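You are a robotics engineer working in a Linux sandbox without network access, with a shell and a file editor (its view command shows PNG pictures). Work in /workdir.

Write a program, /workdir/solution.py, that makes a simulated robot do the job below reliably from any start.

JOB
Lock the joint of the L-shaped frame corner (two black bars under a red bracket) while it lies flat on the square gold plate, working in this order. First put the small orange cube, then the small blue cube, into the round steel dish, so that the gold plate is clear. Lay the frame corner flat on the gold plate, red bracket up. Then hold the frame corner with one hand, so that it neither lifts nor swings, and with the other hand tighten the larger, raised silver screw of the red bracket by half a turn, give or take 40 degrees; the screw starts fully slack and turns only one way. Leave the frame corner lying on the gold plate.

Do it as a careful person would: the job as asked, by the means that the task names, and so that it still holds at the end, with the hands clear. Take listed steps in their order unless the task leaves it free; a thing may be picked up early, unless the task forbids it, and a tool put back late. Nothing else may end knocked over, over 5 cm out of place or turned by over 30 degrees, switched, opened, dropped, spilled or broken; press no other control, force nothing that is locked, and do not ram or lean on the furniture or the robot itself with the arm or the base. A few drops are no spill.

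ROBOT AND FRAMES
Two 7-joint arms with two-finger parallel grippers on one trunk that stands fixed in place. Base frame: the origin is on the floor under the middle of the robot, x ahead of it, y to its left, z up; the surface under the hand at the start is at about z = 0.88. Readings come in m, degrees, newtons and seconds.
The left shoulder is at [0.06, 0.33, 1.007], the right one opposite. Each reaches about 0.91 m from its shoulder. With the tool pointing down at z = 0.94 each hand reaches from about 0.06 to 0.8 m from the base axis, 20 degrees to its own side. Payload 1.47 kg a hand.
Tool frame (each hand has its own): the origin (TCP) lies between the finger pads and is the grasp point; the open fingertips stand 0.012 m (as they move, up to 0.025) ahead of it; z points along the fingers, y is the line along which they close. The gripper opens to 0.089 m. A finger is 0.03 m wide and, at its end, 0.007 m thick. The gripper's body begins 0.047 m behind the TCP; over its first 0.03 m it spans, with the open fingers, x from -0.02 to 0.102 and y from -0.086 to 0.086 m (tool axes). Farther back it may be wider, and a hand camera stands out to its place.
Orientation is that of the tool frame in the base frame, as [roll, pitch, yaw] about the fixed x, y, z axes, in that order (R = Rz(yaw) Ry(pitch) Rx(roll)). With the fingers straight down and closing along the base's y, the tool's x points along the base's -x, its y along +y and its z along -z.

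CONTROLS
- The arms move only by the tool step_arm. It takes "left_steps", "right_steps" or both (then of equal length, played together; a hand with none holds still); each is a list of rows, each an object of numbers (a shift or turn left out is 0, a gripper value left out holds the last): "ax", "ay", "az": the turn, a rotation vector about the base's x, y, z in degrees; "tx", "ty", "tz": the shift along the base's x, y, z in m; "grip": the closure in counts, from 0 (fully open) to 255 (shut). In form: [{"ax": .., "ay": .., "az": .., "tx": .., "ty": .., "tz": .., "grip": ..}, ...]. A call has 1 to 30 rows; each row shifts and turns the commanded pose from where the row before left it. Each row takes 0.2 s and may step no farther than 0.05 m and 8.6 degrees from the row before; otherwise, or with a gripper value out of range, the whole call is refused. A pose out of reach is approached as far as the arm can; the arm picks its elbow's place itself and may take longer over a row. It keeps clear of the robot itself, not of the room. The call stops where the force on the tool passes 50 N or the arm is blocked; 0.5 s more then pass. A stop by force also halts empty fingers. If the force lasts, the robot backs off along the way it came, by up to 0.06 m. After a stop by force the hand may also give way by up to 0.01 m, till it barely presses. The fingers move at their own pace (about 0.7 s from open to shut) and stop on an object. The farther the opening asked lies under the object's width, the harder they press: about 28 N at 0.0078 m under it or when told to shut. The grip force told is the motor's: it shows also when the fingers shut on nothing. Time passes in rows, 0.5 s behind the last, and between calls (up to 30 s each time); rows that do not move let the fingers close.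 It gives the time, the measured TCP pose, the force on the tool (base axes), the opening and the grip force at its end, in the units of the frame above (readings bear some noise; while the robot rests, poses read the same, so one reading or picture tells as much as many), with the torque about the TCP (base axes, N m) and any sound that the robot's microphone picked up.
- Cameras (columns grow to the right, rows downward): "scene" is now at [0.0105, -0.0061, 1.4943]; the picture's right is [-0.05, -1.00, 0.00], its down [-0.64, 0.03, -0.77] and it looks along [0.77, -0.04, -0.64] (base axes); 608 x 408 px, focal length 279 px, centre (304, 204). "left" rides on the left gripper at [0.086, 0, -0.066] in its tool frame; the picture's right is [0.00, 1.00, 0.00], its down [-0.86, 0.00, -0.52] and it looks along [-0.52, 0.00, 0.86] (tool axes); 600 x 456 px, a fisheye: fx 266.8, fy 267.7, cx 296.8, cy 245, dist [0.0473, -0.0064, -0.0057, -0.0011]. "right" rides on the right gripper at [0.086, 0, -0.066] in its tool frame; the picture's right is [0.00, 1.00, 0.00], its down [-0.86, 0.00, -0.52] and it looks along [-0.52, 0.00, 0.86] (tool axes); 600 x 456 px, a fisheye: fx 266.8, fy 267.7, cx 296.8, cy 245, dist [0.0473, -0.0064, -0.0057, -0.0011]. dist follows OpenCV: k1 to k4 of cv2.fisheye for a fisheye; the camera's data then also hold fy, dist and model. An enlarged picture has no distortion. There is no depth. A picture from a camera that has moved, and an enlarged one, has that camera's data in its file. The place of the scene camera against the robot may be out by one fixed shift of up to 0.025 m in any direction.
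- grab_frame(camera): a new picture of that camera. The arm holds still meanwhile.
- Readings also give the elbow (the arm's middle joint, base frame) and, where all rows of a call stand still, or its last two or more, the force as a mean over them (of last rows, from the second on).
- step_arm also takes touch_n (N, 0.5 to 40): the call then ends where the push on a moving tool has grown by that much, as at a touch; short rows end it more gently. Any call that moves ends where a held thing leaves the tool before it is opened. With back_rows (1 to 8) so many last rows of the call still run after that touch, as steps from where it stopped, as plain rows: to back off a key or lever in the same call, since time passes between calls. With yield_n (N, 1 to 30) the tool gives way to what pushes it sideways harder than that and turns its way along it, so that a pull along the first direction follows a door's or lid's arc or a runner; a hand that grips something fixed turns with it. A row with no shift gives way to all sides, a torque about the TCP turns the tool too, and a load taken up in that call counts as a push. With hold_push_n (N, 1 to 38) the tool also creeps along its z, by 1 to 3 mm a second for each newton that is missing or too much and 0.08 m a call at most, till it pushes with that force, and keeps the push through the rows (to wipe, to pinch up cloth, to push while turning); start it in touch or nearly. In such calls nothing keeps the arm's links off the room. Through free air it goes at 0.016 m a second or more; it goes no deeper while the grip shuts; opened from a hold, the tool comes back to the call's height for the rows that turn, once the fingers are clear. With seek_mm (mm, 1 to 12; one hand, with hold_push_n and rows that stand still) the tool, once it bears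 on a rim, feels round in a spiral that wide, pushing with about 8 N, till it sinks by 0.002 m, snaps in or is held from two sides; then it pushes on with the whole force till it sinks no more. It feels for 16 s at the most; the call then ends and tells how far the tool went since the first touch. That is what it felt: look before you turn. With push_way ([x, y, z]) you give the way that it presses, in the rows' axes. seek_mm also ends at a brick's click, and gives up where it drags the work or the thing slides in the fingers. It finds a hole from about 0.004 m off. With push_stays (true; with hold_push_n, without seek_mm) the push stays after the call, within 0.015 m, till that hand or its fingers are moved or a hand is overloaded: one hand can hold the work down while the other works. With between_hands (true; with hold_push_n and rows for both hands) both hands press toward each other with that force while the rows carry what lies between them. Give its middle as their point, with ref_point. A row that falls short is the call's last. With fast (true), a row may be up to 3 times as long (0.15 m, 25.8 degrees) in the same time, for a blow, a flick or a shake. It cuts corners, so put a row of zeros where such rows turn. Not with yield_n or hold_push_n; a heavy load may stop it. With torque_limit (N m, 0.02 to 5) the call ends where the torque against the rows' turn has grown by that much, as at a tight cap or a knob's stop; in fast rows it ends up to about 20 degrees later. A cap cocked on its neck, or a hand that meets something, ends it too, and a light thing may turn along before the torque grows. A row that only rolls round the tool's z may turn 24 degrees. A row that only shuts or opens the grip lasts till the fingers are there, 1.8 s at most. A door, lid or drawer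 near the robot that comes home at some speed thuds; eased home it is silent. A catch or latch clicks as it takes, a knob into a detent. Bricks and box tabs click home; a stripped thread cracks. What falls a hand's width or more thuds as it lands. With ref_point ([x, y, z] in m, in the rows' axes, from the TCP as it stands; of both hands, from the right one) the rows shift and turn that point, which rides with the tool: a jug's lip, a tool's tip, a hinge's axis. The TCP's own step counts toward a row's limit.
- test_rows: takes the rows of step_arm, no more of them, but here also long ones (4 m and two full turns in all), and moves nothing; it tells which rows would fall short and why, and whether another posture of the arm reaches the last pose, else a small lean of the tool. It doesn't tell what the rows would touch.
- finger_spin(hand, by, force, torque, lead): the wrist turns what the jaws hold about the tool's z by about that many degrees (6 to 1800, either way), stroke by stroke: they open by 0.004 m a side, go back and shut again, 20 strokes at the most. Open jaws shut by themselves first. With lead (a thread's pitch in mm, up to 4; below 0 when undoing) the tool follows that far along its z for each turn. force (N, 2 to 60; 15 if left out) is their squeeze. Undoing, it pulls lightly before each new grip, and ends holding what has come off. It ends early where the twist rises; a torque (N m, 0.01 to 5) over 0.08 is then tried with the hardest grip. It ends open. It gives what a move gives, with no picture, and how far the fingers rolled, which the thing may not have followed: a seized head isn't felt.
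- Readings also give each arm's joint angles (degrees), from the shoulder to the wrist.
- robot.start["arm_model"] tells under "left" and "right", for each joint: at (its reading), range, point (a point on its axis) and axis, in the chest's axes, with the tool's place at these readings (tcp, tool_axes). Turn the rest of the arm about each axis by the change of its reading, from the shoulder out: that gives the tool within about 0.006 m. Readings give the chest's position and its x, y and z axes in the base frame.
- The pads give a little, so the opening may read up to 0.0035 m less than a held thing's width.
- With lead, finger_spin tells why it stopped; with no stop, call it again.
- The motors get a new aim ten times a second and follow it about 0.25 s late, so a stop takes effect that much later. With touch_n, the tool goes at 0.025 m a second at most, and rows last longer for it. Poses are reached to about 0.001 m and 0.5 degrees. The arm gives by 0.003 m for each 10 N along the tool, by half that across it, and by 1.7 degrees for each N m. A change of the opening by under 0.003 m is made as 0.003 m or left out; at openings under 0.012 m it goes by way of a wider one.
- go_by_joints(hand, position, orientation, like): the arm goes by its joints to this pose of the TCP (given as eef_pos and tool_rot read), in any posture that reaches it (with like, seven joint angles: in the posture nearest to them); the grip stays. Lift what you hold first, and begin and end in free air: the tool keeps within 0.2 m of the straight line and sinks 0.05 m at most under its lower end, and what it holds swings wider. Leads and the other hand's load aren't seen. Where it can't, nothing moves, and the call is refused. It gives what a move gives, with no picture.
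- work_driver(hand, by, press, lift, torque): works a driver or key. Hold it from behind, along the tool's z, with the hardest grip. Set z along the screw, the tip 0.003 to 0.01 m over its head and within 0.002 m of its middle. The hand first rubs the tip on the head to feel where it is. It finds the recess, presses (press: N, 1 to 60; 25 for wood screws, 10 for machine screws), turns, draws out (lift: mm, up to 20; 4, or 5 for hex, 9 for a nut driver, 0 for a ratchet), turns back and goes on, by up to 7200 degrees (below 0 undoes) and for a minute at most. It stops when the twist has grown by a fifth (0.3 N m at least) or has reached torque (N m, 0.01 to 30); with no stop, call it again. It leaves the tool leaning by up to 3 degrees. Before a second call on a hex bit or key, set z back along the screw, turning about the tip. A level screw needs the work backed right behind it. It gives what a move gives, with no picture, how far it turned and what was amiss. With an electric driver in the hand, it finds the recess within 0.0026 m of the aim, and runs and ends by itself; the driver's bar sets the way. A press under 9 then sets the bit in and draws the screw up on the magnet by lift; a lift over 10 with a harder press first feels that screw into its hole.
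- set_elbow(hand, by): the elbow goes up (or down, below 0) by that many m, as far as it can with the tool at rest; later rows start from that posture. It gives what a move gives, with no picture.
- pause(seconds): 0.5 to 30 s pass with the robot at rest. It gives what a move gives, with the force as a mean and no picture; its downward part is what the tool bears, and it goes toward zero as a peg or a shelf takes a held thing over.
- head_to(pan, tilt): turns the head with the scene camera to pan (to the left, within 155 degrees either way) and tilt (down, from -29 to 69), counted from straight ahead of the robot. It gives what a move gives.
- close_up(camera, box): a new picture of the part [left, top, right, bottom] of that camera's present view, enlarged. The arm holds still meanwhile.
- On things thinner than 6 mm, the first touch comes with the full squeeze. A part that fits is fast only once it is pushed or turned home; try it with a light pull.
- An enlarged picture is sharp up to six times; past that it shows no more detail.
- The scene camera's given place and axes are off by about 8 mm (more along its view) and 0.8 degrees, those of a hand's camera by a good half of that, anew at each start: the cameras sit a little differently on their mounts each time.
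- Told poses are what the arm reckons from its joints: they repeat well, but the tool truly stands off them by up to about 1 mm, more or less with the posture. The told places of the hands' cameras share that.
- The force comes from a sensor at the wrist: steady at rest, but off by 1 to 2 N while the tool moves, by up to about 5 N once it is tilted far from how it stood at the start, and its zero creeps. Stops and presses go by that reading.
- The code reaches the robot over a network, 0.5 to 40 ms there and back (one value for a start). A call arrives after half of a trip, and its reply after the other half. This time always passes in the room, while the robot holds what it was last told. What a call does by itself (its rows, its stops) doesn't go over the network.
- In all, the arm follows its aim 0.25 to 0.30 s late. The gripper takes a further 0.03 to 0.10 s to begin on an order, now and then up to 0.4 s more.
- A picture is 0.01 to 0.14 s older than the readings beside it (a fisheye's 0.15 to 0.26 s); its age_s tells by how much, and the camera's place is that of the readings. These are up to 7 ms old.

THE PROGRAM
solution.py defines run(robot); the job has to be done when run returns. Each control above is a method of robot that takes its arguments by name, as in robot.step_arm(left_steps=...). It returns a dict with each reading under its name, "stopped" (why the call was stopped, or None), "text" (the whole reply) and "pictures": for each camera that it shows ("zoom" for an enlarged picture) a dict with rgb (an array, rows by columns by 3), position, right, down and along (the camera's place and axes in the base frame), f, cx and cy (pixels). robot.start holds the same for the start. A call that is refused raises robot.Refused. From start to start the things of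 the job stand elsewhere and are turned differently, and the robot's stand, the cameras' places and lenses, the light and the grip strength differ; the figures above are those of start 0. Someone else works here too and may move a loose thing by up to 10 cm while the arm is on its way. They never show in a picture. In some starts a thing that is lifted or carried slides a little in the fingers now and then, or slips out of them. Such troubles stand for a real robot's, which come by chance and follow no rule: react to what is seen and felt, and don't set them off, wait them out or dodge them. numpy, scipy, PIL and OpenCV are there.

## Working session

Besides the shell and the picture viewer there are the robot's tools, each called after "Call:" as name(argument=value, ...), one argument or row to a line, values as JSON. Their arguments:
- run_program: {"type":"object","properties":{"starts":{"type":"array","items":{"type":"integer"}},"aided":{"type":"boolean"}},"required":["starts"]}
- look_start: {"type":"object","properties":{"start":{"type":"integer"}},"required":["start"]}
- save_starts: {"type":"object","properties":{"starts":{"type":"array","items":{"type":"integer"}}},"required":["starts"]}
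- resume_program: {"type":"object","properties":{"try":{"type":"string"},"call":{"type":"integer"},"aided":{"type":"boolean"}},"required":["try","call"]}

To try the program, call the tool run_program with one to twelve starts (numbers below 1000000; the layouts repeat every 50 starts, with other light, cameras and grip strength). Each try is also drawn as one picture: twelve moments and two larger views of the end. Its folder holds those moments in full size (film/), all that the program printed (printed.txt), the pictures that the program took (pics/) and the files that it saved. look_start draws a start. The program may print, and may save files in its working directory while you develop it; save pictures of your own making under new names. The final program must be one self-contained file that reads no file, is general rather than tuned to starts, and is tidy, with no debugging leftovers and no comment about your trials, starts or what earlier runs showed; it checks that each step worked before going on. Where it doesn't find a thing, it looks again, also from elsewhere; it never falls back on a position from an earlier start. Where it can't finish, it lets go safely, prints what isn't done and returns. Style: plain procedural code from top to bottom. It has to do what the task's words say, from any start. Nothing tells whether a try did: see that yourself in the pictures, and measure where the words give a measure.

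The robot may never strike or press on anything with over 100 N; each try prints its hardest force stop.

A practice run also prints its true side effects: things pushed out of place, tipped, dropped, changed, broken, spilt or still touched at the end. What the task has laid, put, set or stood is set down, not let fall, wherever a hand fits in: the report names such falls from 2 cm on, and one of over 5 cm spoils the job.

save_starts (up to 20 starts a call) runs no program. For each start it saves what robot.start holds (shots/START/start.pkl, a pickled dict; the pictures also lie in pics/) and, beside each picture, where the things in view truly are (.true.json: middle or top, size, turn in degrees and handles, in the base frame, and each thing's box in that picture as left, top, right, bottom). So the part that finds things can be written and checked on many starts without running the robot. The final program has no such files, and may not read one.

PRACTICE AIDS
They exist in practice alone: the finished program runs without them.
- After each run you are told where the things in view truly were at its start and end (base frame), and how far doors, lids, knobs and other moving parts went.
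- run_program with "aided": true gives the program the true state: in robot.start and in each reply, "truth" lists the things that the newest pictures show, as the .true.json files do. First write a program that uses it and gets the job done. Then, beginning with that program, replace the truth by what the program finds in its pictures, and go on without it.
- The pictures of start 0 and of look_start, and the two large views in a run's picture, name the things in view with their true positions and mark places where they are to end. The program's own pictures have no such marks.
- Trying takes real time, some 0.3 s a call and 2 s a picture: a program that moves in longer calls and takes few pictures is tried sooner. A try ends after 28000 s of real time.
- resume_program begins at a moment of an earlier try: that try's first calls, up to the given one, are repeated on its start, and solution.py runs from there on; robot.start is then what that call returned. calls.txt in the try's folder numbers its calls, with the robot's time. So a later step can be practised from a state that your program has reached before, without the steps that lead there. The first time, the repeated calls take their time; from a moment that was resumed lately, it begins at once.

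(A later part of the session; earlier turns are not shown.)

Call:
run_program(
  starts=[620,621,622,623,624,625,626,627,628,629],
)

```text
start 620: the program ran to its end; ended at 318 s after 215 calls; force stops 0; side effects: none; picture: runs/073_start620/film.png
truly, at the start (base frame, m): orange test cube middle [0.47, 0.07, 0.891], turned -90.0 degrees; steel parts dish middle [0.616, 0.04, 0.901], turned 24.0 degrees; blue test cube middle [0.43, 0.13, 0.891], turned -90.0 degrees; frame corner middle [0.351, -0.08, 0.889], turned -143.0 degrees; gold build plate top [0.45, 0.1, 0.881], turned -90.0 degrees; frame corner screw middle [0.35, -0.042, 0.902], turned to 0.0 degrees (shut 0.0, open 1440.0); gold build plate middle [0.45, 0.1, 0.881], turned -90.0 degrees; spares case latch middle [0.606, -0.23, 0.965], slid to 0.0 (shut 0.0, open 0.026); spares case lid middle [0.666, -0.273, 0.977], turned to -0.0 degrees (shut 0.0, open 96.0); spares case middle [0.664, -0.271, 0.924], turned -125.0 degrees
truly, at the end (base frame, m): orange test cube middle [0.639, 0.027, 0.904], turned -118.0 degrees; steel parts dish middle [0.616, 0.04, 0.901], turned 24.0 degrees; blue test cube middle [0.595, 0.05, 0.904], turned -118.0 degrees; frame corner middle [0.447, 0.1, 0.89], turned 180.0 degrees; gold build plate top [0.429, 0.101, 0.881], turned -90.0 degrees; frame corner screw middle [0.469, 0.131, 0.903], turned to 192.7 degrees (shut 0.0, open 1440.0); glass wash jar middle [0.59, 0.52, 0.925], turned -90.0 degrees; spares case latch middle [0.606, -0.23, 0.965], slid to 0.0 (shut 0.0, open 0.026); gold build plate middle [0.429, 0.101, 0.881], turned -90.0 degrees; spares case lid middle [0.666, -0.273, 0.977], turned to -0.0 degrees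 (shut 0.0, open 96.0)
truly, parts that move: frame corner screw turns from 0 (shut) to 1440 (open) degrees: 0 at the start, 0 to 192.7 on the way, 192.7 at the end; spares case latch slides from 0 (shut) to 26 (open) mm: 0 at the start, 0 to 0 on the way, 0 at the end; spares case lid turns from 0 (shut) to 96 (open) degrees: -0 at the start, -0 to -0 on the way, -0 at the end; filament dryer dial turns from 0 (shut) to 180 (open) degrees: 0 at the start, 0 to 0 on the way, 0 at the end
Done: the screw is tightened by 193 degrees.

start 621: the program ran to its end; ended at 342 s after 225 calls; force stops 0; side effects: none; picture: runs/073_start621/film.png
truly, at the start (base frame, m): orange test cube middle [0.52, 0.02, 0.891], turned -90.0 degrees; steel parts dish middle [0.697, -0.048, 0.901], turned 84.0 degrees; blue test cube middle [0.48, 0.08, 0.891], turned -90.0 degrees; frame corner middle [0.5, -0.119, 0.889], turned -121.0 degrees; gold build plate top [0.5, 0.05, 0.881], turned -90.0 degrees; gold build plate middle [0.5, 0.05, 0.881], turned -90.0 degrees; spares case latch middle [0.656, -0.28, 0.965], slid to 0.0 (shut 0.0, open 0.026)
truly, at the end (base frame, m): orange test cube middle [0.721, -0.037, 0.904], turned -66.0 degrees; steel parts dish middle [0.697, -0.048, 0.901], turned 84.0 degrees; blue test cube middle [0.676, -0.057, 0.904], turned -66.0 degrees; frame corner middle [0.502, 0.051, 0.891], turned -180.0 degrees; gold build plate top [0.5, 0.051, 0.881], turned -90.0 degrees; frame corner screw middle [0.523, 0.082, 0.903], turned to 182.0 degrees (shut 0.0, open 1440.0); glass wash jar middle [0.64, 0.47, 0.925], turned -90.0 degrees; spares case latch middle [0.656, -0.28, 0.965], slid to 0.0 (shut 0.0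, open 0.026)
truly, parts that move: spares case latch slides from 0 (shut) to 26 (open) mm: 0 at the start, 0 to 0 on the way, 0 at the end; spares case lid turns from 0 (shut) to 96 (open) degrees: -0 at the start, -0 to -0 on the way, -0 at the end; frame corner screw turns from 0 (shut) to 1440 (open) degrees: 0 at the start, 0 to 182 on the way, 182 at the end; side camera turns from -40 (shut) to 40 (open) degrees: -0 at the start, -0 to -0 on the way, -0 at the end; filament dryer dial turns from 0 (shut) to 180 (open) degrees: 0 at the start, 0 to 0 on the way, 0 at the end
Done: the screw is tightened by 182 degrees.

start 622: the program ran to its end; ended at 311 s after 203 calls; force stops 0; side effects: none; picture: runs/073_start622/film.png
truly, at the start (base frame, m): orange test cube middle [0.47, -0.03, 0.891], turned -90.0 degrees; steel parts dish middle [0.703, 0.051, 0.901], turned -176.0 degrees; blue test cube middle [0.43, 0.03, 0.891], turned -90.0 degrees; frame corner middle [0.4, -0.173, 0.889], turned 90.0 degrees; gold build plate top [0.45, 0.0, 0.881], turned -90.0 degrees; frame corner screw middle [0.431, -0.195, 0.902], turned to -0.0 degrees (shut 0.0, open 1440.0); gold build plate middle [0.45, 0.0, 0.881], turned -90.0 degrees; spares case latch middle [0.606, -0.33, 0.965], slid to 0.0 (shut 0.0, open 0.026); spares case lid middle [0.666, -0.373, 0.977], turned to -0.0 degrees (shut 0.0, open 96.0)
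truly, at the end (base frame, m): orange test cube middle [0.725, 0.038, 0.904], turned -114.0 degrees; steel parts dish middle [0.703, 0.051, 0.901], turned -176.0 degrees; blue test cube middle [0.681, 0.059, 0.904], turned -114.0 degrees; frame corner middle [0.45, -0.003, 0.891], turned 179.0 degrees; gold build plate top [0.45, 0.0, 0.881], turned -90.0 degrees; frame corner screw middle [0.472, 0.028, 0.903], turned to 180.9 degrees (shut 0.0, open 1440.0); spares case latch middle [0.606, -0.33, 0.965], slid to 0.0 (shut 0.0, open 0.026); glass wash jar middle [0.59, 0.42, 0.925], turned -90.0 degrees; spares case lid middle [0.666, -0.373, 0.977], turned to -0.0 degrees (shut 0.0, open 96.0); wire brush middle [0.59, 0.64, 0.9], turned -87.0 degrees
truly, parts that move: frame corner screw turns from 0 (shut) to 1440 (open) degrees: -0 at the start, -0 to 180.9 on the way, 180.9 at the end; spares case latch slides from 0 (shut) to 26 (open) mm: 0 at the start, 0 to 0 on the way, 0 at the end; spares case lid turns from 0 (shut) to 96 (open) degrees: -0 at the start, -0 to -0 on the way, -0 at the end; filament dryer dial turns from 0 (shut) to 180 (open) degrees: 0 at the start, 0 to 0 on the way, 0 at the end; filament dryer lid turns from 0 (shut) to 105 (open) degrees: -0 at the start, -0 to -0 on the way, -0 at the end
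Done: the screw is tightened by 181 degrees.

start 623: the program ran to its end; ended at 318 s after 209 calls; force stops 0; side effects: none; picture: runs/073_start623/film.png
truly, at the start (base frame, m): orange test cube middle [0.47, 0.07, 0.891], turned -90.0 degrees; steel parts dish middle [0.628, 0.003, 0.901], turned -16.0 degrees; blue test cube middle [0.43, 0.13, 0.891], turned -90.0 degrees; frame corner middle [0.308, -0.129, 0.889], turned -85.0 degrees; gold build plate top [0.45, 0.1, 0.881], turned -90.0 degrees; frame corner screw middle [0.275, -0.11, 0.902], turned to -0.0 degrees (shut 0.0, open 1440.0); gold build plate middle [0.45, 0.1, 0.881], turned -90.0 degrees; spares case latch middle [0.606, -0.23, 0.965], slid to 0.0 (shut 0.0, open 0.026); spares case lid middle [0.666, -0.273, 0.977], turned to -0.0 degrees (shut 0.0, open 96.0)
truly, at the end (base frame, m): orange test cube middle [0.651, -0.011, 0.904], turned -120.0 degrees; steel parts dish middle [0.628, 0.003, 0.901], turned -16.0 degrees; blue test cube middle [0.607, 0.014, 0.904], turned -120.0 degrees; frame corner middle [0.449, 0.099, 0.891], turned 179.0 degrees; gold build plate top [0.45, 0.099, 0.881], turned -90.0 degrees; frame corner screw middle [0.472, 0.13, 0.903], turned to 181.1 degrees (shut 0.0, open 1440.0); glass wash jar middle [0.59, 0.52, 0.925], turned -90.0 degrees; spares case latch middle [0.606, -0.23, 0.965], slid to 0.0 (shut 0.0, open 0.026); gold build plate middle [0.45, 0.099, 0.881], turned -90.0 degrees; spares case lid middle [0.666, -0.273, 0.977], turned to -0.0 degrees (shut 0.0, open 96.0)
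truly, parts that move: frame corner screw turns from 0 (shut) to 1440 (open) degrees: -0 at the start, -0 to 181.1 on the way, 181.1 at the end; spares case latch slides from 0 (shut) to 26 (open) mm: 0 at the start, 0 to 0 on the way, 0 at the end; spares case lid turns from 0 (shut) to 96 (open) degrees: -0 at the start, -0 to -0 on the way, -0 at the end; filament dryer dial turns from 0 (shut) to 180 (open) degrees: 0 at the start, 0 to 0 on the way, 0 at the end
Done: the screw is tightened by 182 degrees.

start 624: the program ran to its end; ended at 335 s after 223 calls; force stops 0; side effects: none; picture: runs/073_start624/film.png
truly, at the start (base frame, m): orange test cube middle [0.52, 0.02, 0.891], turned -90.0 degrees; steel parts dish middle [0.671, -0.062, 0.901], turned -113.0 degrees; blue test cube middle [0.48, 0.08, 0.891], turned -90.0 degrees; frame corner middle [0.498, -0.096, 0.889], turned 110.0 degrees; gold build plate top [0.5, 0.05, 0.881], turned -90.0 degrees; gold build plate middle [0.5, 0.05, 0.881], turned -90.0 degrees; spares case latch middle [0.656, -0.28, 0.965], slid to 0.0 (shut 0.0, open 0.026); spares case lid middle [0.716, -0.323, 0.977], turned to -0.0 degrees (shut 0.0, open 96.0)
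truly, at the end (base frame, m): orange test cube middle [0.694, -0.053, 0.904], turned -156.0 degrees; steel parts dish middle [0.671, -0.062, 0.901], turned -113.0 degrees; blue test cube middle [0.649, -0.071, 0.904], turned -67.0 degrees; frame corner middle [0.502, 0.047, 0.891], turned -180.0 degrees; gold build plate top [0.5, 0.05, 0.881], turned -90.0 degrees; frame corner screw middle [0.524, 0.079, 0.903], turned to 191.6 degrees (shut 0.0, open 1440.0); glass wash jar middle [0.64, 0.47, 0.925], turned -90.0 degrees; spares case latch middle [0.656, -0.28, 0.965], slid to 0.0 (shut 0.0, open 0.026)
truly, parts that move: spares case latch slides from 0 (shut) to 26 (open) mm: 0 at the start, 0 to 0 on the way, 0 at the end; spares case lid turns from 0 (shut) to 96 (open) degrees: -0 at the start, -0 to -0 on the way, -0 at the end; frame corner screw turns from 0 (shut) to 1440 (open) degrees: 0 at the start, 0 to 191.6 on the way, 191.6 at the end; side camera turns from -40 (shut) to 40 (open) degrees: -0 at the start, -0 to -0 on the way, -0 at the end; filament dryer dial turns from 0 (shut) to 180 (open) degrees: 0 at the start, 0 to 0 on the way, 0 at the end
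Done: the screw is tightened by 191 degrees.

start 625: the program ran to its end; ended at 345 s after 231 calls; force stops 0; side effects: none; picture: runs/073_start625/film.png
truly, at the start (base frame, m): orange test cube middle [0.47, -0.03, 0.891], turned -90.0 degrees; steel parts dish middle [0.666, -0.041, 0.901], turned -11.0 degrees; blue test cube middle [0.43, 0.03, 0.891], turned -90.0 degrees; frame corner middle [0.324, -0.011, 0.889], turned 91.0 degrees; gold build plate top [0.45, 0.0, 0.881], turned -90.0 degrees; frame corner screw middle [0.355, -0.032, 0.902], turned to 0.0 degrees (shut 0.0, open 1440.0); gold build plate middle [0.45, 0.0, 0.881], turned -90.0 degrees; spares case latch middle [0.606, -0.33, 0.965], slid to 0.0 (shut 0.0, open 0.026); glass wash jar middle [0.59, 0.42, 0.925], turned -90.0 degrees; spares case lid middle [0.666, -0.373, 0.977], turned to -0.0 degrees (shut 0.0, open 96.0)
truly, at the end (base frame, m): orange test cube middle [0.648, -0.051, 0.904], turned -135.0 degrees; steel parts dish middle [0.666, -0.041, 0.901], turned -11.0 degrees; blue test cube middle [0.69, -0.029, 0.904], turned -65.0 degrees; frame corner middle [0.451, 0.002, 0.891], turned -180.0 degrees; gold build plate top [0.45, 0.0, 0.881], turned -90.0 degrees; frame corner screw middle [0.473, 0.033, 0.903], turned to 193.4 degrees (shut 0.0, open 1440.0); spares case latch middle [0.606, -0.33, 0.965], slid to 0.0 (shut 0.0, open 0.026); glass wash jar middle [0.59, 0.42, 0.925], turned -90.0 degrees; spares case lid middle [0.666, -0.373, 0.977], turned to -0.0 degrees (shut 0.0, open 96.0); wire brush middle [0.59, 0.64, 0.9], turned -87.0 degrees
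truly, parts that move: frame corner screw turns from 0 (shut) to 1440 (open) degrees: 0 at the start, 0 to 193.4 on the way, 193.4 at the end; spares case latch slides from 0 (shut) to 26 (open) mm: 0 at the start, 0 to 0 on the way, 0 at the end; spares case lid turns from 0 (shut) to 96 (open) degrees: -0 at the start, -0 to -0 on the way, -0 at the end; filament dryer dial turns from 0 (shut) to 180 (open) degrees: 0 at the start, 0 to 0 on the way, 0 at the end
The fingers did not get hold of the orange cube.
The orange cube has slipped.
The orange cube has slipped.
Done: the screw is tightened by 194 degrees.

start 626: the program ran to its end; ended at 366 s after 245 calls; force stops 0; side effects: none; picture: runs/073_start626/film.png
truly, at the start (base frame, m): orange test cube middle [0.52, 0.07, 0.891], turned -90.0 degrees; steel parts dish middle [0.673, -0.017, 0.901], turned 6.0 degrees; blue test cube middle [0.48, 0.13, 0.891], turned -90.0 degrees; frame corner middle [0.443, -0.095, 0.889], turned 70.0 degrees; gold build plate top [0.5, 0.1, 0.881], turned -90.0 degrees; frame corner screw middle [0.464, -0.127, 0.902], turned to 0.0 degrees (shut 0.0, open 1440.0); gold build plate middle [0.5, 0.1, 0.881], turned -90.0 degrees; spares case latch middle [0.656, -0.23, 0.965], slid to 0.0 (shut 0.0, open 0.026); spares case lid middle [0.716, -0.273, 0.977], turned to -0.0 degrees (shut 0.0, open 96.0)
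truly, at the end (base frame, m): orange test cube middle [0.695, -0.031, 0.904], turned -120.0 degrees; steel parts dish middle [0.673, -0.017, 0.901], turned 6.0 degrees; blue test cube middle [0.652, -0.006, 0.904], turned -120.0 degrees; frame corner middle [0.501, 0.097, 0.891], turned 180.0 degrees; gold build plate top [0.5, 0.1, 0.881], turned -90.0 degrees; frame corner screw middle [0.523, 0.129, 0.903], turned to 172.5 degrees (shut 0.0, open 1440.0); glass wash jar middle [0.64, 0.52, 0.925], turned -90.0 degrees
truly, parts that move: frame corner screw turns from 0 (shut) to 1440 (open) degrees: 0 at the start, 0 to 172.5 on the way, 172.5 at the end; spares case latch slides from 0 (shut) to 26 (open) mm: 0 at the start, 0 to 0 on the way, 0 at the end; spares case lid turns from 0 (shut) to 96 (open) degrees: -0 at the start, -0 to -0 on the way, -0 at the end; side camera turns from -40 (shut) to 40 (open) degrees: -0 at the start, -0 to -0 on the way, -0 at the end; filament dryer dial turns from 0 (shut) to 180 (open) degrees: 0 at the start, 0 to 0 on the way, 0 at the end
The fingers did not get hold of the orange cube.
Done: the screw is tightened by 173 degrees.

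start 627: the program ran to its end; ended at 332 s after 215 calls; force stops 0; side effects: none; picture: runs/073_start627/film.png
truly, at the start (base frame, m): orange test cube middle [0.47, 0.07, 0.891], turned -90.0 degrees; steel parts dish middle [0.619, -0.004, 0.901], turned 142.0 degrees; blue test cube middle [0.43, 0.13, 0.891], turned -90.0 degrees; frame corner middle [0.36, -0.082, 0.889], turned -83.0 degrees; gold build plate top [0.45, 0.1, 0.881], turned -90.0 degrees; frame corner screw middle [0.326, -0.064, 0.902], turned to 0.0 degrees (shut 0.0, open 1440.0); gold build plate middle [0.45, 0.1, 0.881], turned -90.0 degrees; spares case latch middle [0.606, -0.23, 0.965], slid to 0.0 (shut 0.0, open 0.026); spares case lid middle [0.666, -0.273, 0.977], turned to -0.0 degrees (shut 0.0, open 96.0); spares case middle [0.664, -0.271, 0.924], turned -125.0 degrees
truly, at the end (base frame, m): orange test cube middle [0.641, -0.017, 0.904], turned -121.0 degrees; steel parts dish middle [0.619, -0.004, 0.901], turned 142.0 degrees; blue test cube middle [0.599, 0.008, 0.904], turned -121.0 degrees; frame corner middle [0.45, 0.1, 0.891], turned 180.0 degrees; gold build plate top [0.45, 0.1, 0.881], turned -90.0 degrees; frame corner screw middle [0.472, 0.131, 0.903], turned to 179.2 degrees (shut 0.0, open 1440.0); glass wash jar middle [0.59, 0.52, 0.925], turned -90.0 degrees; spares case latch middle [0.606, -0.23, 0.965], slid to 0.0 (shut 0.0, open 0.026); gold build plate middle [0.45, 0.1, 0.881], turned -90.0 degrees; spares case lid middle [0.666, -0.273, 0.977], turned to -0.0 degrees (shut 0.0, open 96.0)
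truly, parts that move: frame corner screw turns from 0 (shut) to 1440 (open) degrees: 0 at the start, 0 to 179.2 on the way, 179.2 at the end; spares case latch slides from 0 (shut) to 26 (open) mm: 0 at the start, 0 to 0 on the way, 0 at the end; spares case lid turns from 0 (shut) to 96 (open) degrees: -0 at the start, -0 to -0 on the way, -0 at the end; filament dryer dial turns from 0 (shut) to 180 (open) degrees: 0 at the start, 0 to 0 on the way, 0 at the end
Done: the screw is tightened by 180 degrees.

start 628: the program ran to its end; ended at 399 s after 261 calls; force stops 0; side effects: none; picture: runs/073_start628/film.png
truly, at the start (base frame, m): orange test cube middle [0.47, 0.02, 0.891], turned -90.0 degrees; steel parts dish middle [0.639, -0.048, 0.901], turned 49.0 degrees; blue test cube middle [0.43, 0.08, 0.891], turned -90.0 degrees; frame corner middle [0.335, -0.339, 0.889], turned 148.0 degrees; gold build plate top [0.45, 0.05, 0.881], turned -90.0 degrees; frame corner screw middle [0.371, -0.324, 0.902], turned to 0.0 degrees (shut 0.0, open 1440.0); gold build plate middle [0.45, 0.05, 0.881], turned -90.0 degrees; spares case latch middle [0.606, -0.28, 0.965], slid to 0.0 (shut 0.0, open 0.026); spares case lid middle [0.666, -0.323, 0.977], turned to -0.0 degrees (shut 0.0, open 96.0); spares case middle [0.664, -0.321, 0.924], turned -125.0 degrees
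truly, at the end (base frame, m): orange test cube middle [0.661, -0.037, 0.904], turned -64.0 degrees; steel parts dish middle [0.639, -0.048, 0.901], turned 49.0 degrees; blue test cube middle [0.617, -0.058, 0.904], turned -113.0 degrees; frame corner middle [0.449, 0.05, 0.891], turned 180.0 degrees; gold build plate top [0.45, 0.05, 0.881], turned -90.0 degrees; frame corner screw middle [0.471, 0.081, 0.903], turned to 171.7 degrees (shut 0.0, open 1440.0); spares case latch middle [0.606, -0.28, 0.965], slid to 0.0 (shut 0.0, open 0.026); glass wash jar middle [0.59, 0.47, 0.925], turned -90.0 degrees; spares case lid middle [0.666, -0.323, 0.977], turned to -0.0 degrees (shut 0.0, open 96.0)
truly, parts that move: frame corner screw turns from 0 (shut) to 1440 (open) degrees: 0 at the start, 0 to 171.7 on the way, 171.7 at the end; spares case latch slides from 0 (shut) to 26 (open) mm: 0 at the start, 0 to 0 on the way, 0 at the end; spares case lid turns from 0 (shut) to 96 (open) degrees: -0 at the start, -0 to -0 on the way, -0 at the end; side camera turns from -40 (shut) to 40 (open) degrees: -0 at the start, -0 to -0 on the way, -0 at the end; filament dryer dial turns from 0 (shut) to 180 (open) degrees: 0 at the start, 0 to 0 on the way, 0 at the end
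The blue cube has slipped.
The frame corner has slipped.
Done: the screw is tightened by 171 degrees.

start 629: the program ran to its end; ended at 347 s after 230 calls; force stops 0; side effects: none; picture: runs/073_start629/film.png
truly, at the start (base frame, m): orange test cube middle [0.47, 0.07, 0.891], turned -90.0 degrees; steel parts dish middle [0.601, -0.039, 0.901], turned -83.0 degrees; blue test cube middle [0.43, 0.13, 0.891], turned -90.0 degrees; frame corner middle [0.332, -0.228, 0.889], turned -143.0 degrees; gold build plate top [0.45, 0.1, 0.881], turned -90.0 degrees; frame corner screw middle [0.33, -0.19, 0.902], turned to -0.0 degrees (shut 0.0, open 1440.0); gold build plate middle [0.45, 0.1, 0.881], turned -90.0 degrees; spares case latch middle [0.606, -0.23, 0.965], slid to 0.0 (shut 0.0, open 0.026); spares case lid middle [0.666, -0.273, 0.977], turned to -0.0 degrees (shut 0.0, open 96.0); spares case middle [0.664, -0.271, 0.924], turned -125.0 degrees
truly, at the end (base frame, m): orange test cube middle [0.625, -0.027, 0.904], turned -61.0 degrees; steel parts dish middle [0.601, -0.039, 0.901], turned -83.0 degrees; blue test cube middle [0.58, -0.05, 0.904], turned -62.0 degrees; frame corner middle [0.45, 0.098, 0.891], turned 180.0 degrees; gold build plate top [0.45, 0.1, 0.881], turned -90.0 degrees; frame corner screw middle [0.472, 0.129, 0.903], turned to 172.2 degrees (shut 0.0, open 1440.0); glass wash jar middle [0.59, 0.52, 0.925], turned -90.0 degrees; spares case latch middle [0.606, -0.23, 0.965], slid to 0.0 (shut 0.0, open 0.026); gold build plate middle [0.45, 0.1, 0.881], turned -90.0 degrees; spares case lid middle [0.666, -0.273, 0.977], turned to -0.0 degrees (shut 0.0, open 96.0)
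truly, parts that move: frame corner screw turns from 0 (shut) to 1440 (open) degrees: -0 at the start, -0 to 172.2 on the way, 172.2 at the end; spares case latch slides from 0 (shut) to 26 (open) mm: 0 at the start, 0 to 0 on the way, 0 at the end; spares case lid turns from 0 (shut) to 96 (open) degrees: -0 at the start, -0 to -0 on the way, -0 at the end; side camera turns from -40 (shut) to 40 (open) degrees: -0 at the start, -0 to -0 on the way, -0 at the end; filament dryer dial turns from 0 (shut) to 180 (open) degrees: 0 at the start, 0 to 0 on the way, 0 at the end
The fingers did not get hold of the blue cube.
Done: the screw is tightened by 171 degrees.
```

View /workdir/runs/073_start620/film.png

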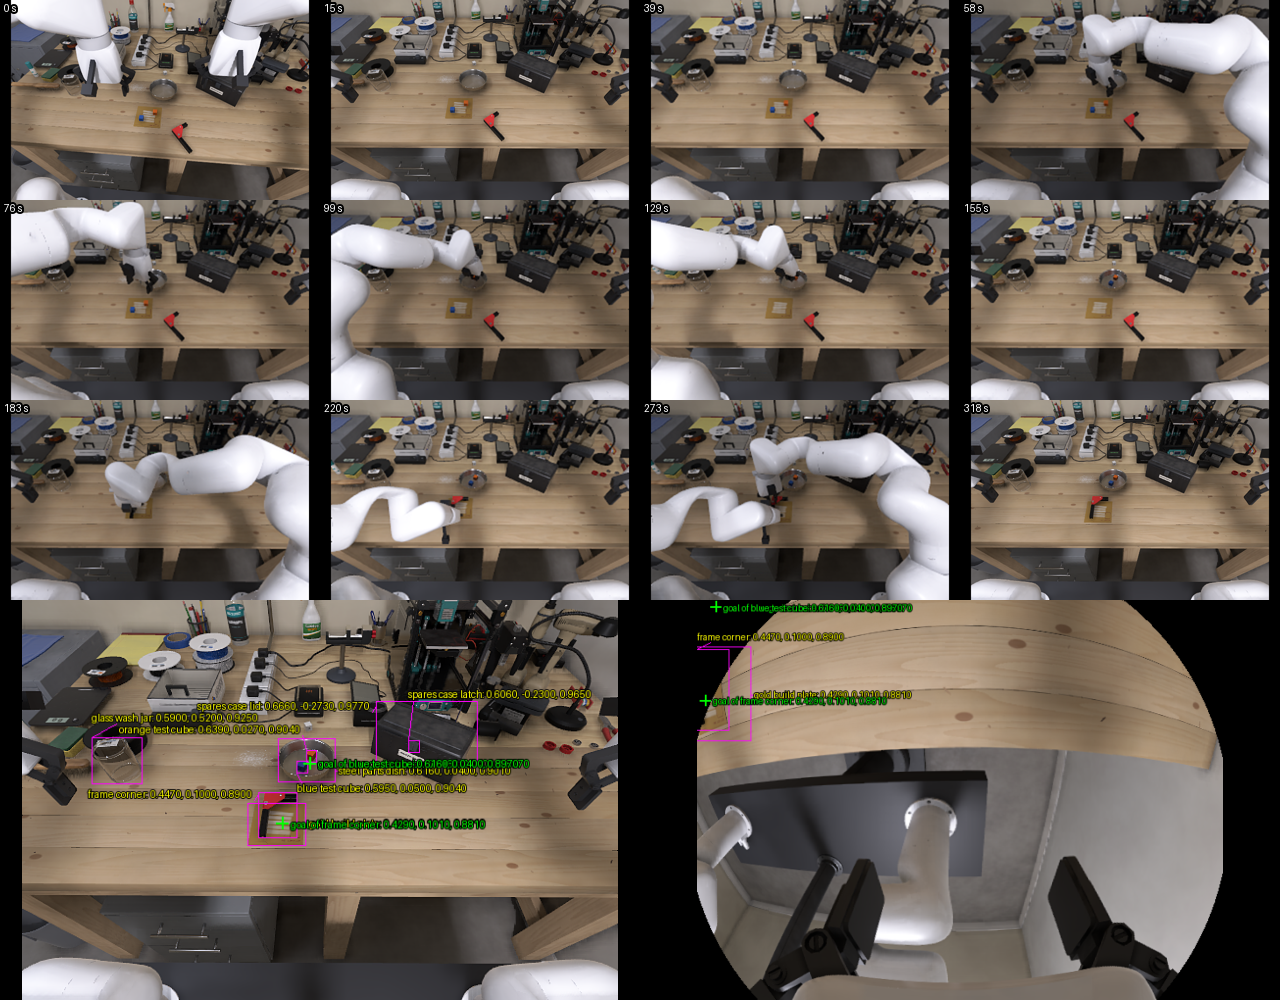

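```bash
cd /workdir/runs/073_start620 && ls . pics | head -120 && cut -c1-170 calls.txt | sed -n 95,215p
```

```text
.:
calls.txt
film
film.png
pics
printed.txt
solution.py

pics:
000_left.json
000_left.png
000_right.json
000_right.png
000_scene.json
000_scene.png
009_scene.json
009_scene.png
013_left.json
013_left.png
016_left.json
016_left.png
020_left.json
020_left.png
024_left.json
024_left.png
027_left.json
027_left.png
034_right.json
034_right.png
037_right.json
037_right.png
041_right.json
041_right.png
045_right.json
045_right.png
048_right.json
048_right.png
055_left.json
055_left.png
058_left.json
058_left.png
061_left.json
061_left.png
064_left.json
064_left.png
073_left.json
073_left.png
081_left.json
081_left.png
085_left.json
085_left.png
088_left.json
088_left.png
092_left.json
092_left.png
094_left.json
094_left.png
097_left.json
097_left.png
105_left.json
105_left.png
114_left.json
114_left.png
117_left.json
117_left.png
121_left.json
121_left.png
127_right.json
127_right.png
130_right.json
130_right.png
151_left.json
151_left.png
154_left.json
154_left.png
158_left.json
158_left.png
170_zoom.json
170_zoom.png
173_zoom.json
173_zoom.png
176_zoom.json
176_zoom.png
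182_zoom.json
182_zoom.png
188_zoom.json
188_zoom.png
195_zoom.json
195_zoom.png
201_zoom.json
201_zoom.png
207_zoom.json
207_zoom.png
214_zoom.json
214_zoom.png
220_zoom.json
220_zoom.png
231_left.json
231_left.png
234_left.json
234_left.png
238_left.json
238_left.png
241_left.json
241_left.png
244_left.json
244_left.png
247_left.json
247_left.png
95 139.7 s step_arm
96 140.7 s pause
97 140.7 s grab_frame
98 145.8 s step_arm
99 146.9 s pause
100 146.9 s grab_frame
101 152.7 s step_arm
102 154.6 s go_by_joints
103 158.1 s step_arm
104 159.1 s pause
105 159.1 s grab_frame
106 160.6 s step_arm
107 161.6 s pause
108 161.7 s grab_frame
109 164.0 s step_arm
110 170.6 s step_arm
111 171.8 s step_arm
112 172.8 s step_arm
113 174.1 s step_arm
114 175.5 s step_arm
115 176.8 s step_arm
116 178.6 s step_arm
117 179.3 s step_arm
118 182.6 s step_arm
119 183.6 s step_arm
120 185.1 s step_arm
121 189.1 s step_arm
122 190.1 s go_by_joints
123 195.8 s step_arm
124 196.9 s pause
125 196.9 s grab_frame
126 201.9 s step_arm
127 202.9 s pause
128 203.0 s grab_frame
129 208.2 s step_arm
130 209.2 s pause
131 209.2 s grab_frame
132 211.3 s step_arm
133 217.6 s step_arm
134 218.8 s step_arm
135 219.5 s step_arm
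136 223.6 s step_arm
137 225.3 s step_arm
138 230.8 s step_arm
139 232.5 s step_arm
140 233.6 s pause
141 233.6 s close_up
142 236.6 s step_arm
143 237.6 s pause
144 237.6 s close_up
145 239.4 s step_arm
146 240.5 s pause
147 240.5 s close_up
148 241.3 s step_arm
149 245.0 s step_arm
150 245.7 s step_arm
151 246.7 s pause
152 246.8 s close_up
153 248.3 s step_arm
154 249.3 s step_arm
155 250.2 s step_arm
156 251.2 s step_arm
157 252.2 s pause
158 252.2 s close_up
159 254.8 s step_arm
160 256.0 s step_arm
161 256.9 s step_arm
162 257.9 s step_arm
163 258.9 s pause
164 258.9 s close_up
165 261.9 s step_arm
166 263.1 s step_arm
167 264.0 s step_arm
168 265.0 s step_arm
169 266.0 s pause
170 266.0 s close_up
171 267.0 s step_arm
172 268.0 s step_arm
173 268.9 s step_arm
174 269.9 s step_arm
175 270.9 s pause
176 270.9 s close_up
177 273.3 s step_arm
178 274.4 s step_arm
179 275.2 s step_arm
180 276.1 s step_arm
181 277.2 s pause
182 277.2 s close_up
183 278.2 s step_arm
184 279.3 s step_arm
185 280.1 s step_arm
186 281.0 s step_arm
187 282.0 s pause
188 282.1 s close_up
189 283.9 s step_arm
190 285.2 s step_arm
191 286.8 s step_arm
192 290.3 s step_arm
193 291.0 s go_by_joints
194 292.0 s step_arm
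195 293.5 s step_arm
196 295.8 s step_arm
197 296.9 s pause
198 296.9 s grab_frame
199 301.9 s step_arm
200 302.9 s pause
201 302.9 s grab_frame
202 305.6 s step_arm
203 306.6 s pause
204 306.6 s grab_frame
205 307.9 s step_arm
206 309.0 s pause
207 309.0 s grab_frame
208 310.3 s step_arm
209 311.3 s pause
210 311.3 s grab_frame
211 312.1 s step_arm
212 313.1 s pause
213 313.2 s grab_frame
214 316.4 s step_arm
215 317.7 s go_by_joints
```

```bash
cd /workdir/runs/073_start620/pics && python3 -c "
from PIL import Image, ImageDraw
names=['121_left','151_left','154_left','158_left','231_left','234_left']
W=Image.new('RGB',(1800,912))
for i,n in enumerate(names):
    im=Image.open(n+'.png').convert('RGB'); ImageDraw.Draw(im).text((5,5),n,fill='yellow'); W.paste(im,(600*(i%3),456*(i//3)))
W.save('/workdir/cmp620.png')
"; ls ../film
```

```text
00_0s.png
01_15s.png
02_39s.png
03_58s.png
04_76s.png
05_99s.png
06_129s.png
07_155s.png
08_183s.png
09_220s.png
10_273s.png
11_318s.png
```

View /workdir/cmp620.png

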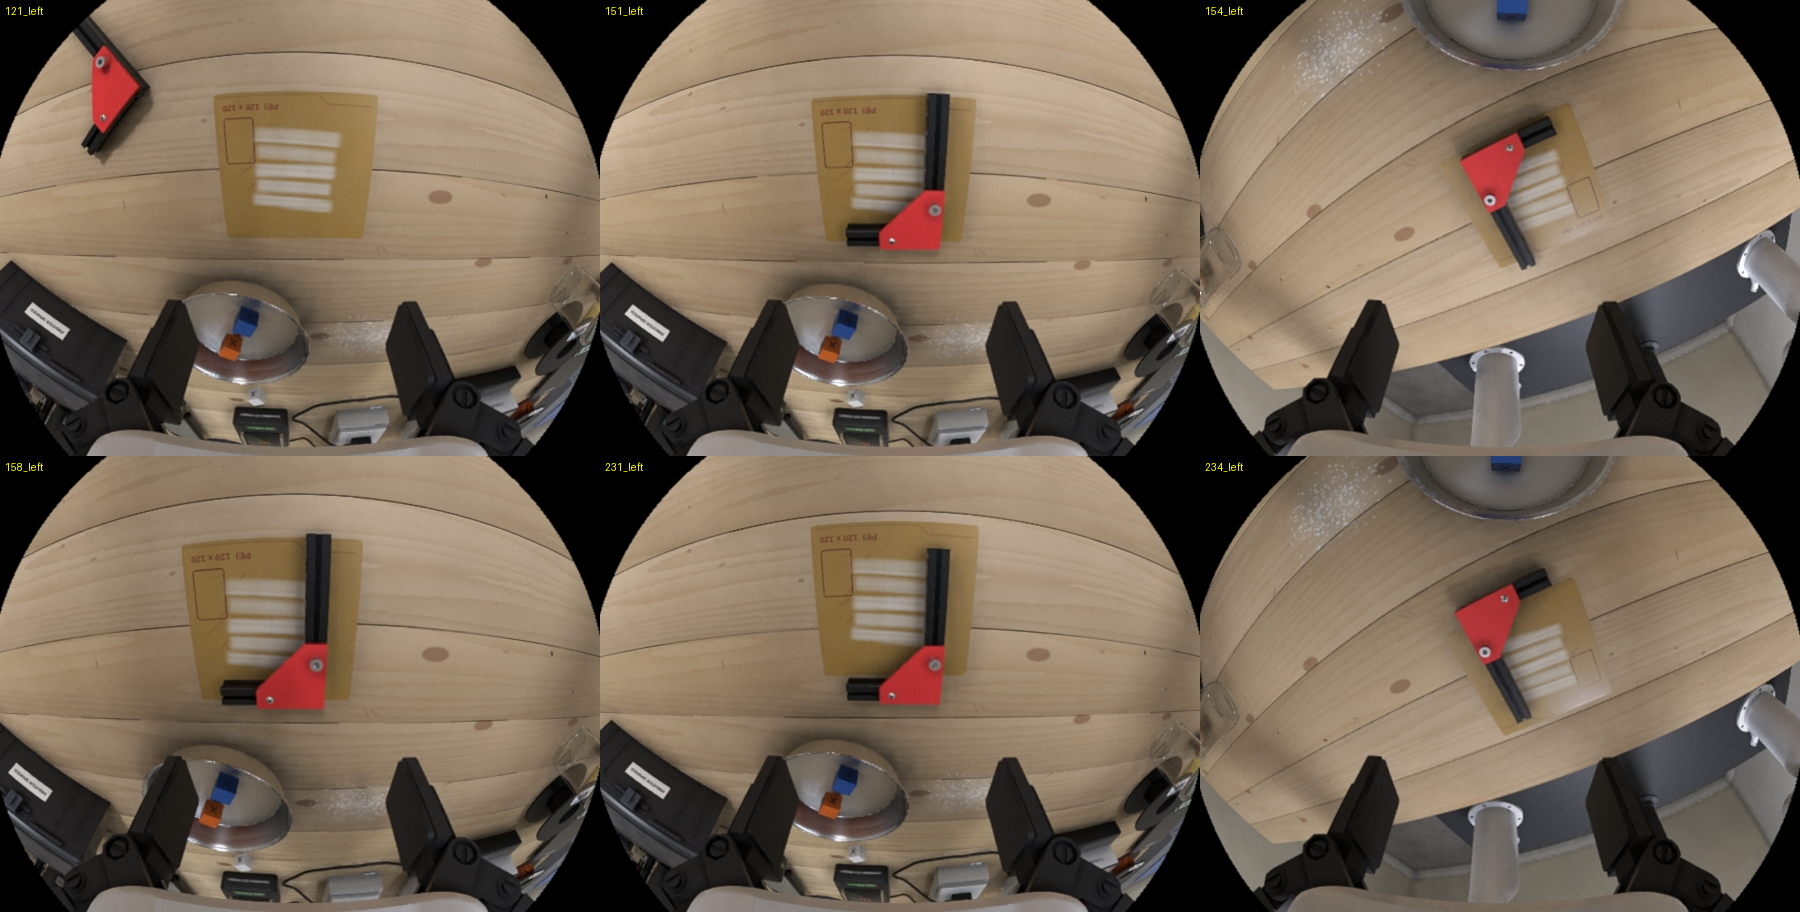

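```bash
cd /workdir/runs/073_start620/pics && python3 -c "
from PIL import Image, ImageDraw
import glob
names=sorted(glob.glob('*_zoom.png'))
W=Image.new('RGB',(1600,640))
for i,n in enumerate(names):
    im=Image.open(n).convert('RGB').resize((320,320)); ImageDraw.Draw(im).text((5,5),n,fill='yellow'); W.paste(im,(320*(i%5),320*(i//5)))
W.save('/workdir/zoom620.png')
"; cd /workdir; cat dev.sh; ls; cat harness.py | head -120
```

```text
#!/bin/bash
# development build: main.py with the harness's hooks
python3 - "$@" <<'PY'
import sys
s=open('main.py').read()
s=s.replace("    return place if guesses[0][0] > 0.3","    find.last = guesses[0][0], quality, place\n    return place if guesses[0][0] > 0.3")
s=s.replace("    return place if quality > 0.8","    find_screw.last = match.max(), quality, quality - fit(place + (0, 0, 30)), place\n    return place if quality > 0.8")
open('solution.py','w').write(s+open('harness.py').read()+''.join(open(f).read() for f in sys.argv[1:]))
PY
__pycache__
cam.py
chk.py
cmp620.png
dev.sh
devlib.py
dv.py
exp.py
exp10.py
exp11.py
exp12.py
exp2.py
exp3.py
exp4.py
exp5.py
exp6.py
exp7.py
exp8.py
exp9.py
expbase.py
harness.py
jm.py
lay.py
main.py
main_v1.py
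main_v2.py
main_v3.py
main_v4.py
main_v5.py
main_v6.py
marg.py
mc_grip.py
mc_lean.py
mont.py
pics
refit.py
runs
shots
solution.py
st.py
start0
summ.py
t_close.py
t_short.py
t_stop.py
ts.py
tv.py
v214.png
v26.png
vmiss.png
z315.png
zoom620.png


# ======== development harness (not part of the final program)
import pickle as _pk
np.set_printoptions(precision=4, suppress=True, linewidth=200)
_N = {ORANGE: 'orange test cube', BLUE: 'blue test cube', DISH: 'steel parts dish', PLATE: 'gold build plate', FRAME: 'frame corner'}
_S = SimpleNamespace(call=0, truth={}, pic=None, rec=[], seen={})


_JOINTS = open('joints.txt', 'w')


class _Proxy:
    def __init__(self, robot):
        self._r = robot
        self.start = robot.start
        self.Refused = robot.Refused

    def __getattr__(self, name):
        def call(**kw):
            _S.call += 1
            r = getattr(self._r, name)(**kw)
            if name in ('step_arm', 'go_by_joints', 'set_elbow'):
                for h in ('left', 'right'):
                    if h + '_steps' in kw or kw.get('hand') == h:
                        _JOINTS.write('%d %s %s %s %s %s %s\n' % (_S.call, name[:4], h, np.round(r[h + '_eef_pos'], 2), np.round(r[h + '_tool_rot'][1:]).astype(int), np.round(r[h + '_joint angles']).astype(int), np.round(r[h + '_elbow'], 2))); _JOINTS.flush()
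            if r.get('pictures'):
                _S.pic = '%03d_%s' % (_S.call, list(r['pictures'])[0])
                _S.truth = {t['name']: t for t in r.get('truth', []) if 'centre' in t}
            if r.get('stopped') and 'as much as was asked' not in r['stopped']:
                print(_S.call, '!! STOP', r['stopped'][:160])
            for line in r['text'].split('\n'):
                if 'out of reach' in line or 'sound' in line or 'heard' in line:
                    print(_S.call, '!!', line[:200])
            return r
        return call


def _wrap(name, after):
    inner = globals()[name]
    def outer(*a, **k):
        out = inner(*a, **k)
        after(out, *a, **k)
        return out
    globals()[name] = outer
    return outer


_find, _find_screw = find, find_screw


def _after_find(out, picture, name, near, reach, floor):
    m, c, pl = find.last
    t = _S.truth.get(_N[name]); e = ''
    if t:
        e = 'err %s yaw %.1f' % (np.round((middle(name, pl) - t['centre'][:2]) * 1000, 1), 0 if name == DISH else wrap(pl[2] - t['yaw'], 360 if name == FRAME else 90))
        if t.get('tilt'): e += ' TILT %s' % t['tilt']
    print(' ', _S.pic, name, 'OK ' if out is not None else 'NONE', 'm %.2f c %.2f' % (m, c), np.round(middle(name, pl), 4), '%.1f' % pl[2], e)
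    _S.rec.append(dict(pic=_S.pic, name=name, near=np.array(near), reach=reach, floor=floor, eye=picture['eye'], axes=picture['axes'], truth=t, out=out))


def _after_screw(out, picture, near, reach):
    m, q, d, pl = find_screw.last
    t = _S.truth.get('frame corner screw'); e = ''
    if t: e = 'err %s true %.1f' % (np.round((pl[:2] - t['centre'][:2]) * 1000, 1), t['now'])
    print(' ', _S.pic, 'screw', 'OK ' if out is not None else 'NONE', 'm %.2f q %.2f d %.2f' % (m, q, d), np.round(pl, 4), e, 'turned %.1f' % _S.rig.turned)
    _S.rec.append(dict(pic=_S.pic, name='screw', near=np.array(near), reach=reach, eye=picture['eye'], axes=picture['axes'], truth=t, out=out))


def _brief(tag):
    def after(out, rig, hand, *a, **k):
        n = rig.now
        print(_S.call, tag, hand, [x for x in a if isinstance(x, str)], '->', out, n[hand + '_eef_pos'], 'h %.0f l %.0f' % (pose(rig, hand).heading, pose(rig, hand).lean), 'w', n[hand + '_gripper_width'], n[hand + '_grasp_force'], 'F', n[hand + '_wrist_force'], 'T', n[hand + '_torque'], 'elb %.2f' % n[hand + '_elbow'][2])
    return after


def _after_aim(out, rig, hand): _S.rig = rig
def _after_carry(out, rig, hand, *a):
    if not out: _brief('!! carry')(out, rig, hand, *a)
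def _after_fingers(out, rig, hand, width):
    if width in (0, SCREW_OPENING) and hand == TURNER and may_hold(rig, HOLDER):
        n = rig.now
        print(_S.call, 'fingers', n[hand + '_eef_pos'], n[hand + '_gripper_width'], n[hand + '_grasp_force'], 'F', n[hand + '_wrist_force'], 'holder', n['left_gripper_width'], n['left_wrist_force'], n['left_torque'])


_wrap('find', _after_find); _wrap('find_screw', _after_screw); _wrap('pose', _after_aim)
_wrap('agreeing_mount', lambda out, *a: print('  mount', np.round(out[0] * 1000, 1), out[1], 'miss %.2f' % (out[2] * 1000)))
_wrap('reach_screw', lambda out, rig: print(_S.call, 'station', out, rig.now['right_eef_pos']))
_wrap('take_hold', _brief('take_hold')); _wrap('lower', _brief('lower')); _wrap('carry', _after_carry); _wrap('set_fingers', _after_fingers)
_wrap('draw_off_dish', _brief('!! draw_off')); _wrap('press_stroke', lambda out, rig, st: print(_S.call, 'press', out, rig.now['right_eef_pos']))
_run = run


def run(robot):
    import contextlib, io
    log = io.StringIO()
    try:
        with contextlib.redirect_stdout(log):
            _run(_Proxy(robot))
    finally:
        open('log.txt', 'w').write(log.getvalue())
        print('\n'.join(l[:130] for l in log.getvalue().split('\n') if l.startswith(('Done', 'Stopped', 'The ')) or ('!!' in l and 'carry' not in l)))
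        _pk.dump(_S.rec, open('rec.pkl', 'wb'))
```

View /workdir/zoom620.png

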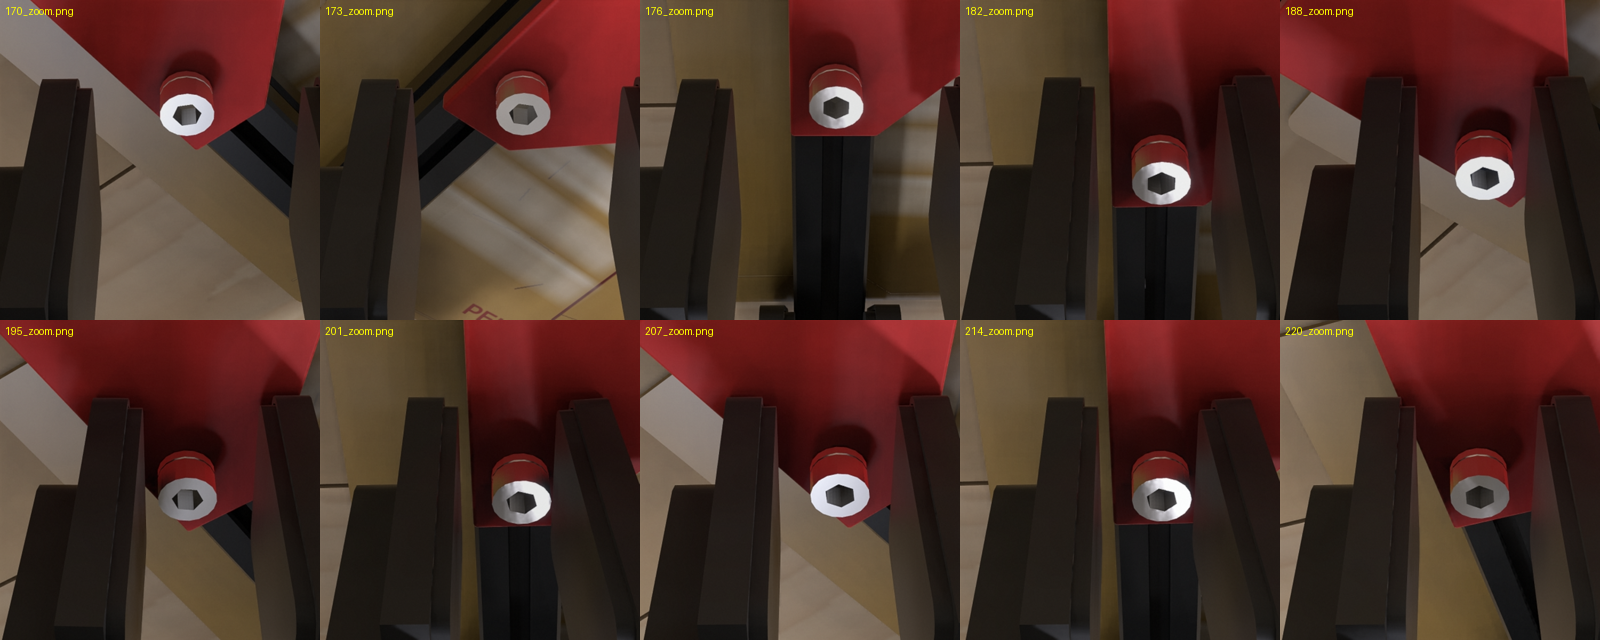

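```bash
cd /workdir && cat > probe.py <<'EOF'
def run(robot):
    r = robot.grab_frame(camera='scene')
    for t in r.get('truth', []):
        if t['name'] in ('gold build plate', 'frame corner') and 'centre' in t:
            print(t['name'], t['centre'], t['yaw'], t.get('tilt'))
    for h in ('left', 'right'):
        print(h, {k[len(h) + 1:]: v for k, v in robot.start.items() if k.startswith(h + '_') and 'joint' not in k and 'elbow' not in k})
EOF
cp probe.py solution.py
```

```text
(no output)
```

Call:
resume_program(
  try="runs/073_start620",
  call=135,
  aided=true,
)

```text
start 620: the program ran to its end; ended at 220 s after 1 calls; force stops 0; side effects: frame corner is still touched; picture: runs/074_start620/film.png
truly, at the start (base frame, m): orange test cube middle [0.47, 0.07, 0.891], turned -90.0 degrees; steel parts dish middle [0.616, 0.04, 0.901], turned 24.0 degrees; blue test cube middle [0.43, 0.13, 0.891], turned -90.0 degrees; frame corner middle [0.351, -0.08, 0.889], turned -143.0 degrees; gold build plate top [0.45, 0.1, 0.881], turned -90.0 degrees; frame corner screw middle [0.35, -0.042, 0.902], turned to 0.0 degrees (shut 0.0, open 1440.0); gold build plate middle [0.45, 0.1, 0.881], turned -90.0 degrees; spares case latch middle [0.606, -0.23, 0.965], slid to 0.0 (shut 0.0, open 0.026); spares case lid middle [0.666, -0.273, 0.977], turned to -0.0 degrees (shut 0.0, open 96.0); spares case middle [0.664, -0.271, 0.924], turned -125.0 degrees
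truly, at the end (base frame, m): orange test cube middle [0.639, 0.027, 0.904], turned -118.0 degrees; steel parts dish middle [0.616, 0.04, 0.901], turned 24.0 degrees; blue test cube middle [0.595, 0.05, 0.904], turned -118.0 degrees; frame corner middle [0.447, 0.099, 0.891], turned 179.0 degrees; gold build plate top [0.45, 0.1, 0.881], turned -90.0 degrees; frame corner screw middle [0.47, 0.13, 0.903], turned to 0.0 degrees (shut 0.0, open 1440.0); gold build plate middle [0.45, 0.1, 0.881], turned -90.0 degrees; spares case latch middle [0.606, -0.23, 0.965], slid to 0.0 (shut 0.0, open 0.026); white test cube middle [0.788, 0.04, 0.89], turned -65.0 degrees; glass wash jar middle [0.59, 0.52, 0.925], turned -90.0 degrees; spares case lid middle [0.666, -0.273, 0.977], turned to -0.0 degrees (shut 0.0, open 96.0)
truly, parts that move: frame corner screw turns from 0 (shut) to 1440 (open) degrees: 0 at the start, 0 to 0 on the way, 0 at the end; spares case latch slides from 0 (shut) to 26 (open) mm: 0 at the start, 0 to 0 on the way, 0 at the end; spares case lid turns from 0 (shut) to 96 (open) degrees: -0 at the start, -0 to -0 on the way, -0 at the end; filament dryer dial turns from 0 (shut) to 180 (open) degrees: 0 at the start, 0 to 0 on the way, 0 at the end
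frame corner [0.447, 0.099, 0.891] 179.0 1
gold build plate [0.45, 0.1, 0.881] -90.0 0
left {'eef_pos': [0.3864, 0.1315, 0.9125], 'tool_rot': [-179.7, 35.1, -179.9], 'wrist_force': [0.3, -0.5, 2.3], 'torque': [0.01, 0.03, -0.01], 'gripper_width': 0.0152, 'grasp_force': 27.6}
right {'eef_pos': [0.28, -0.4002, 1.1501], 'tool_rot': [180.0, 0.2, 0.1], 'wrist_force': [0.2, 0.1, -0.3], 'torque': [-0.01, 0.03, 0.0], 'gripper_width': 0.0888, 'grasp_force': 0.1}
```

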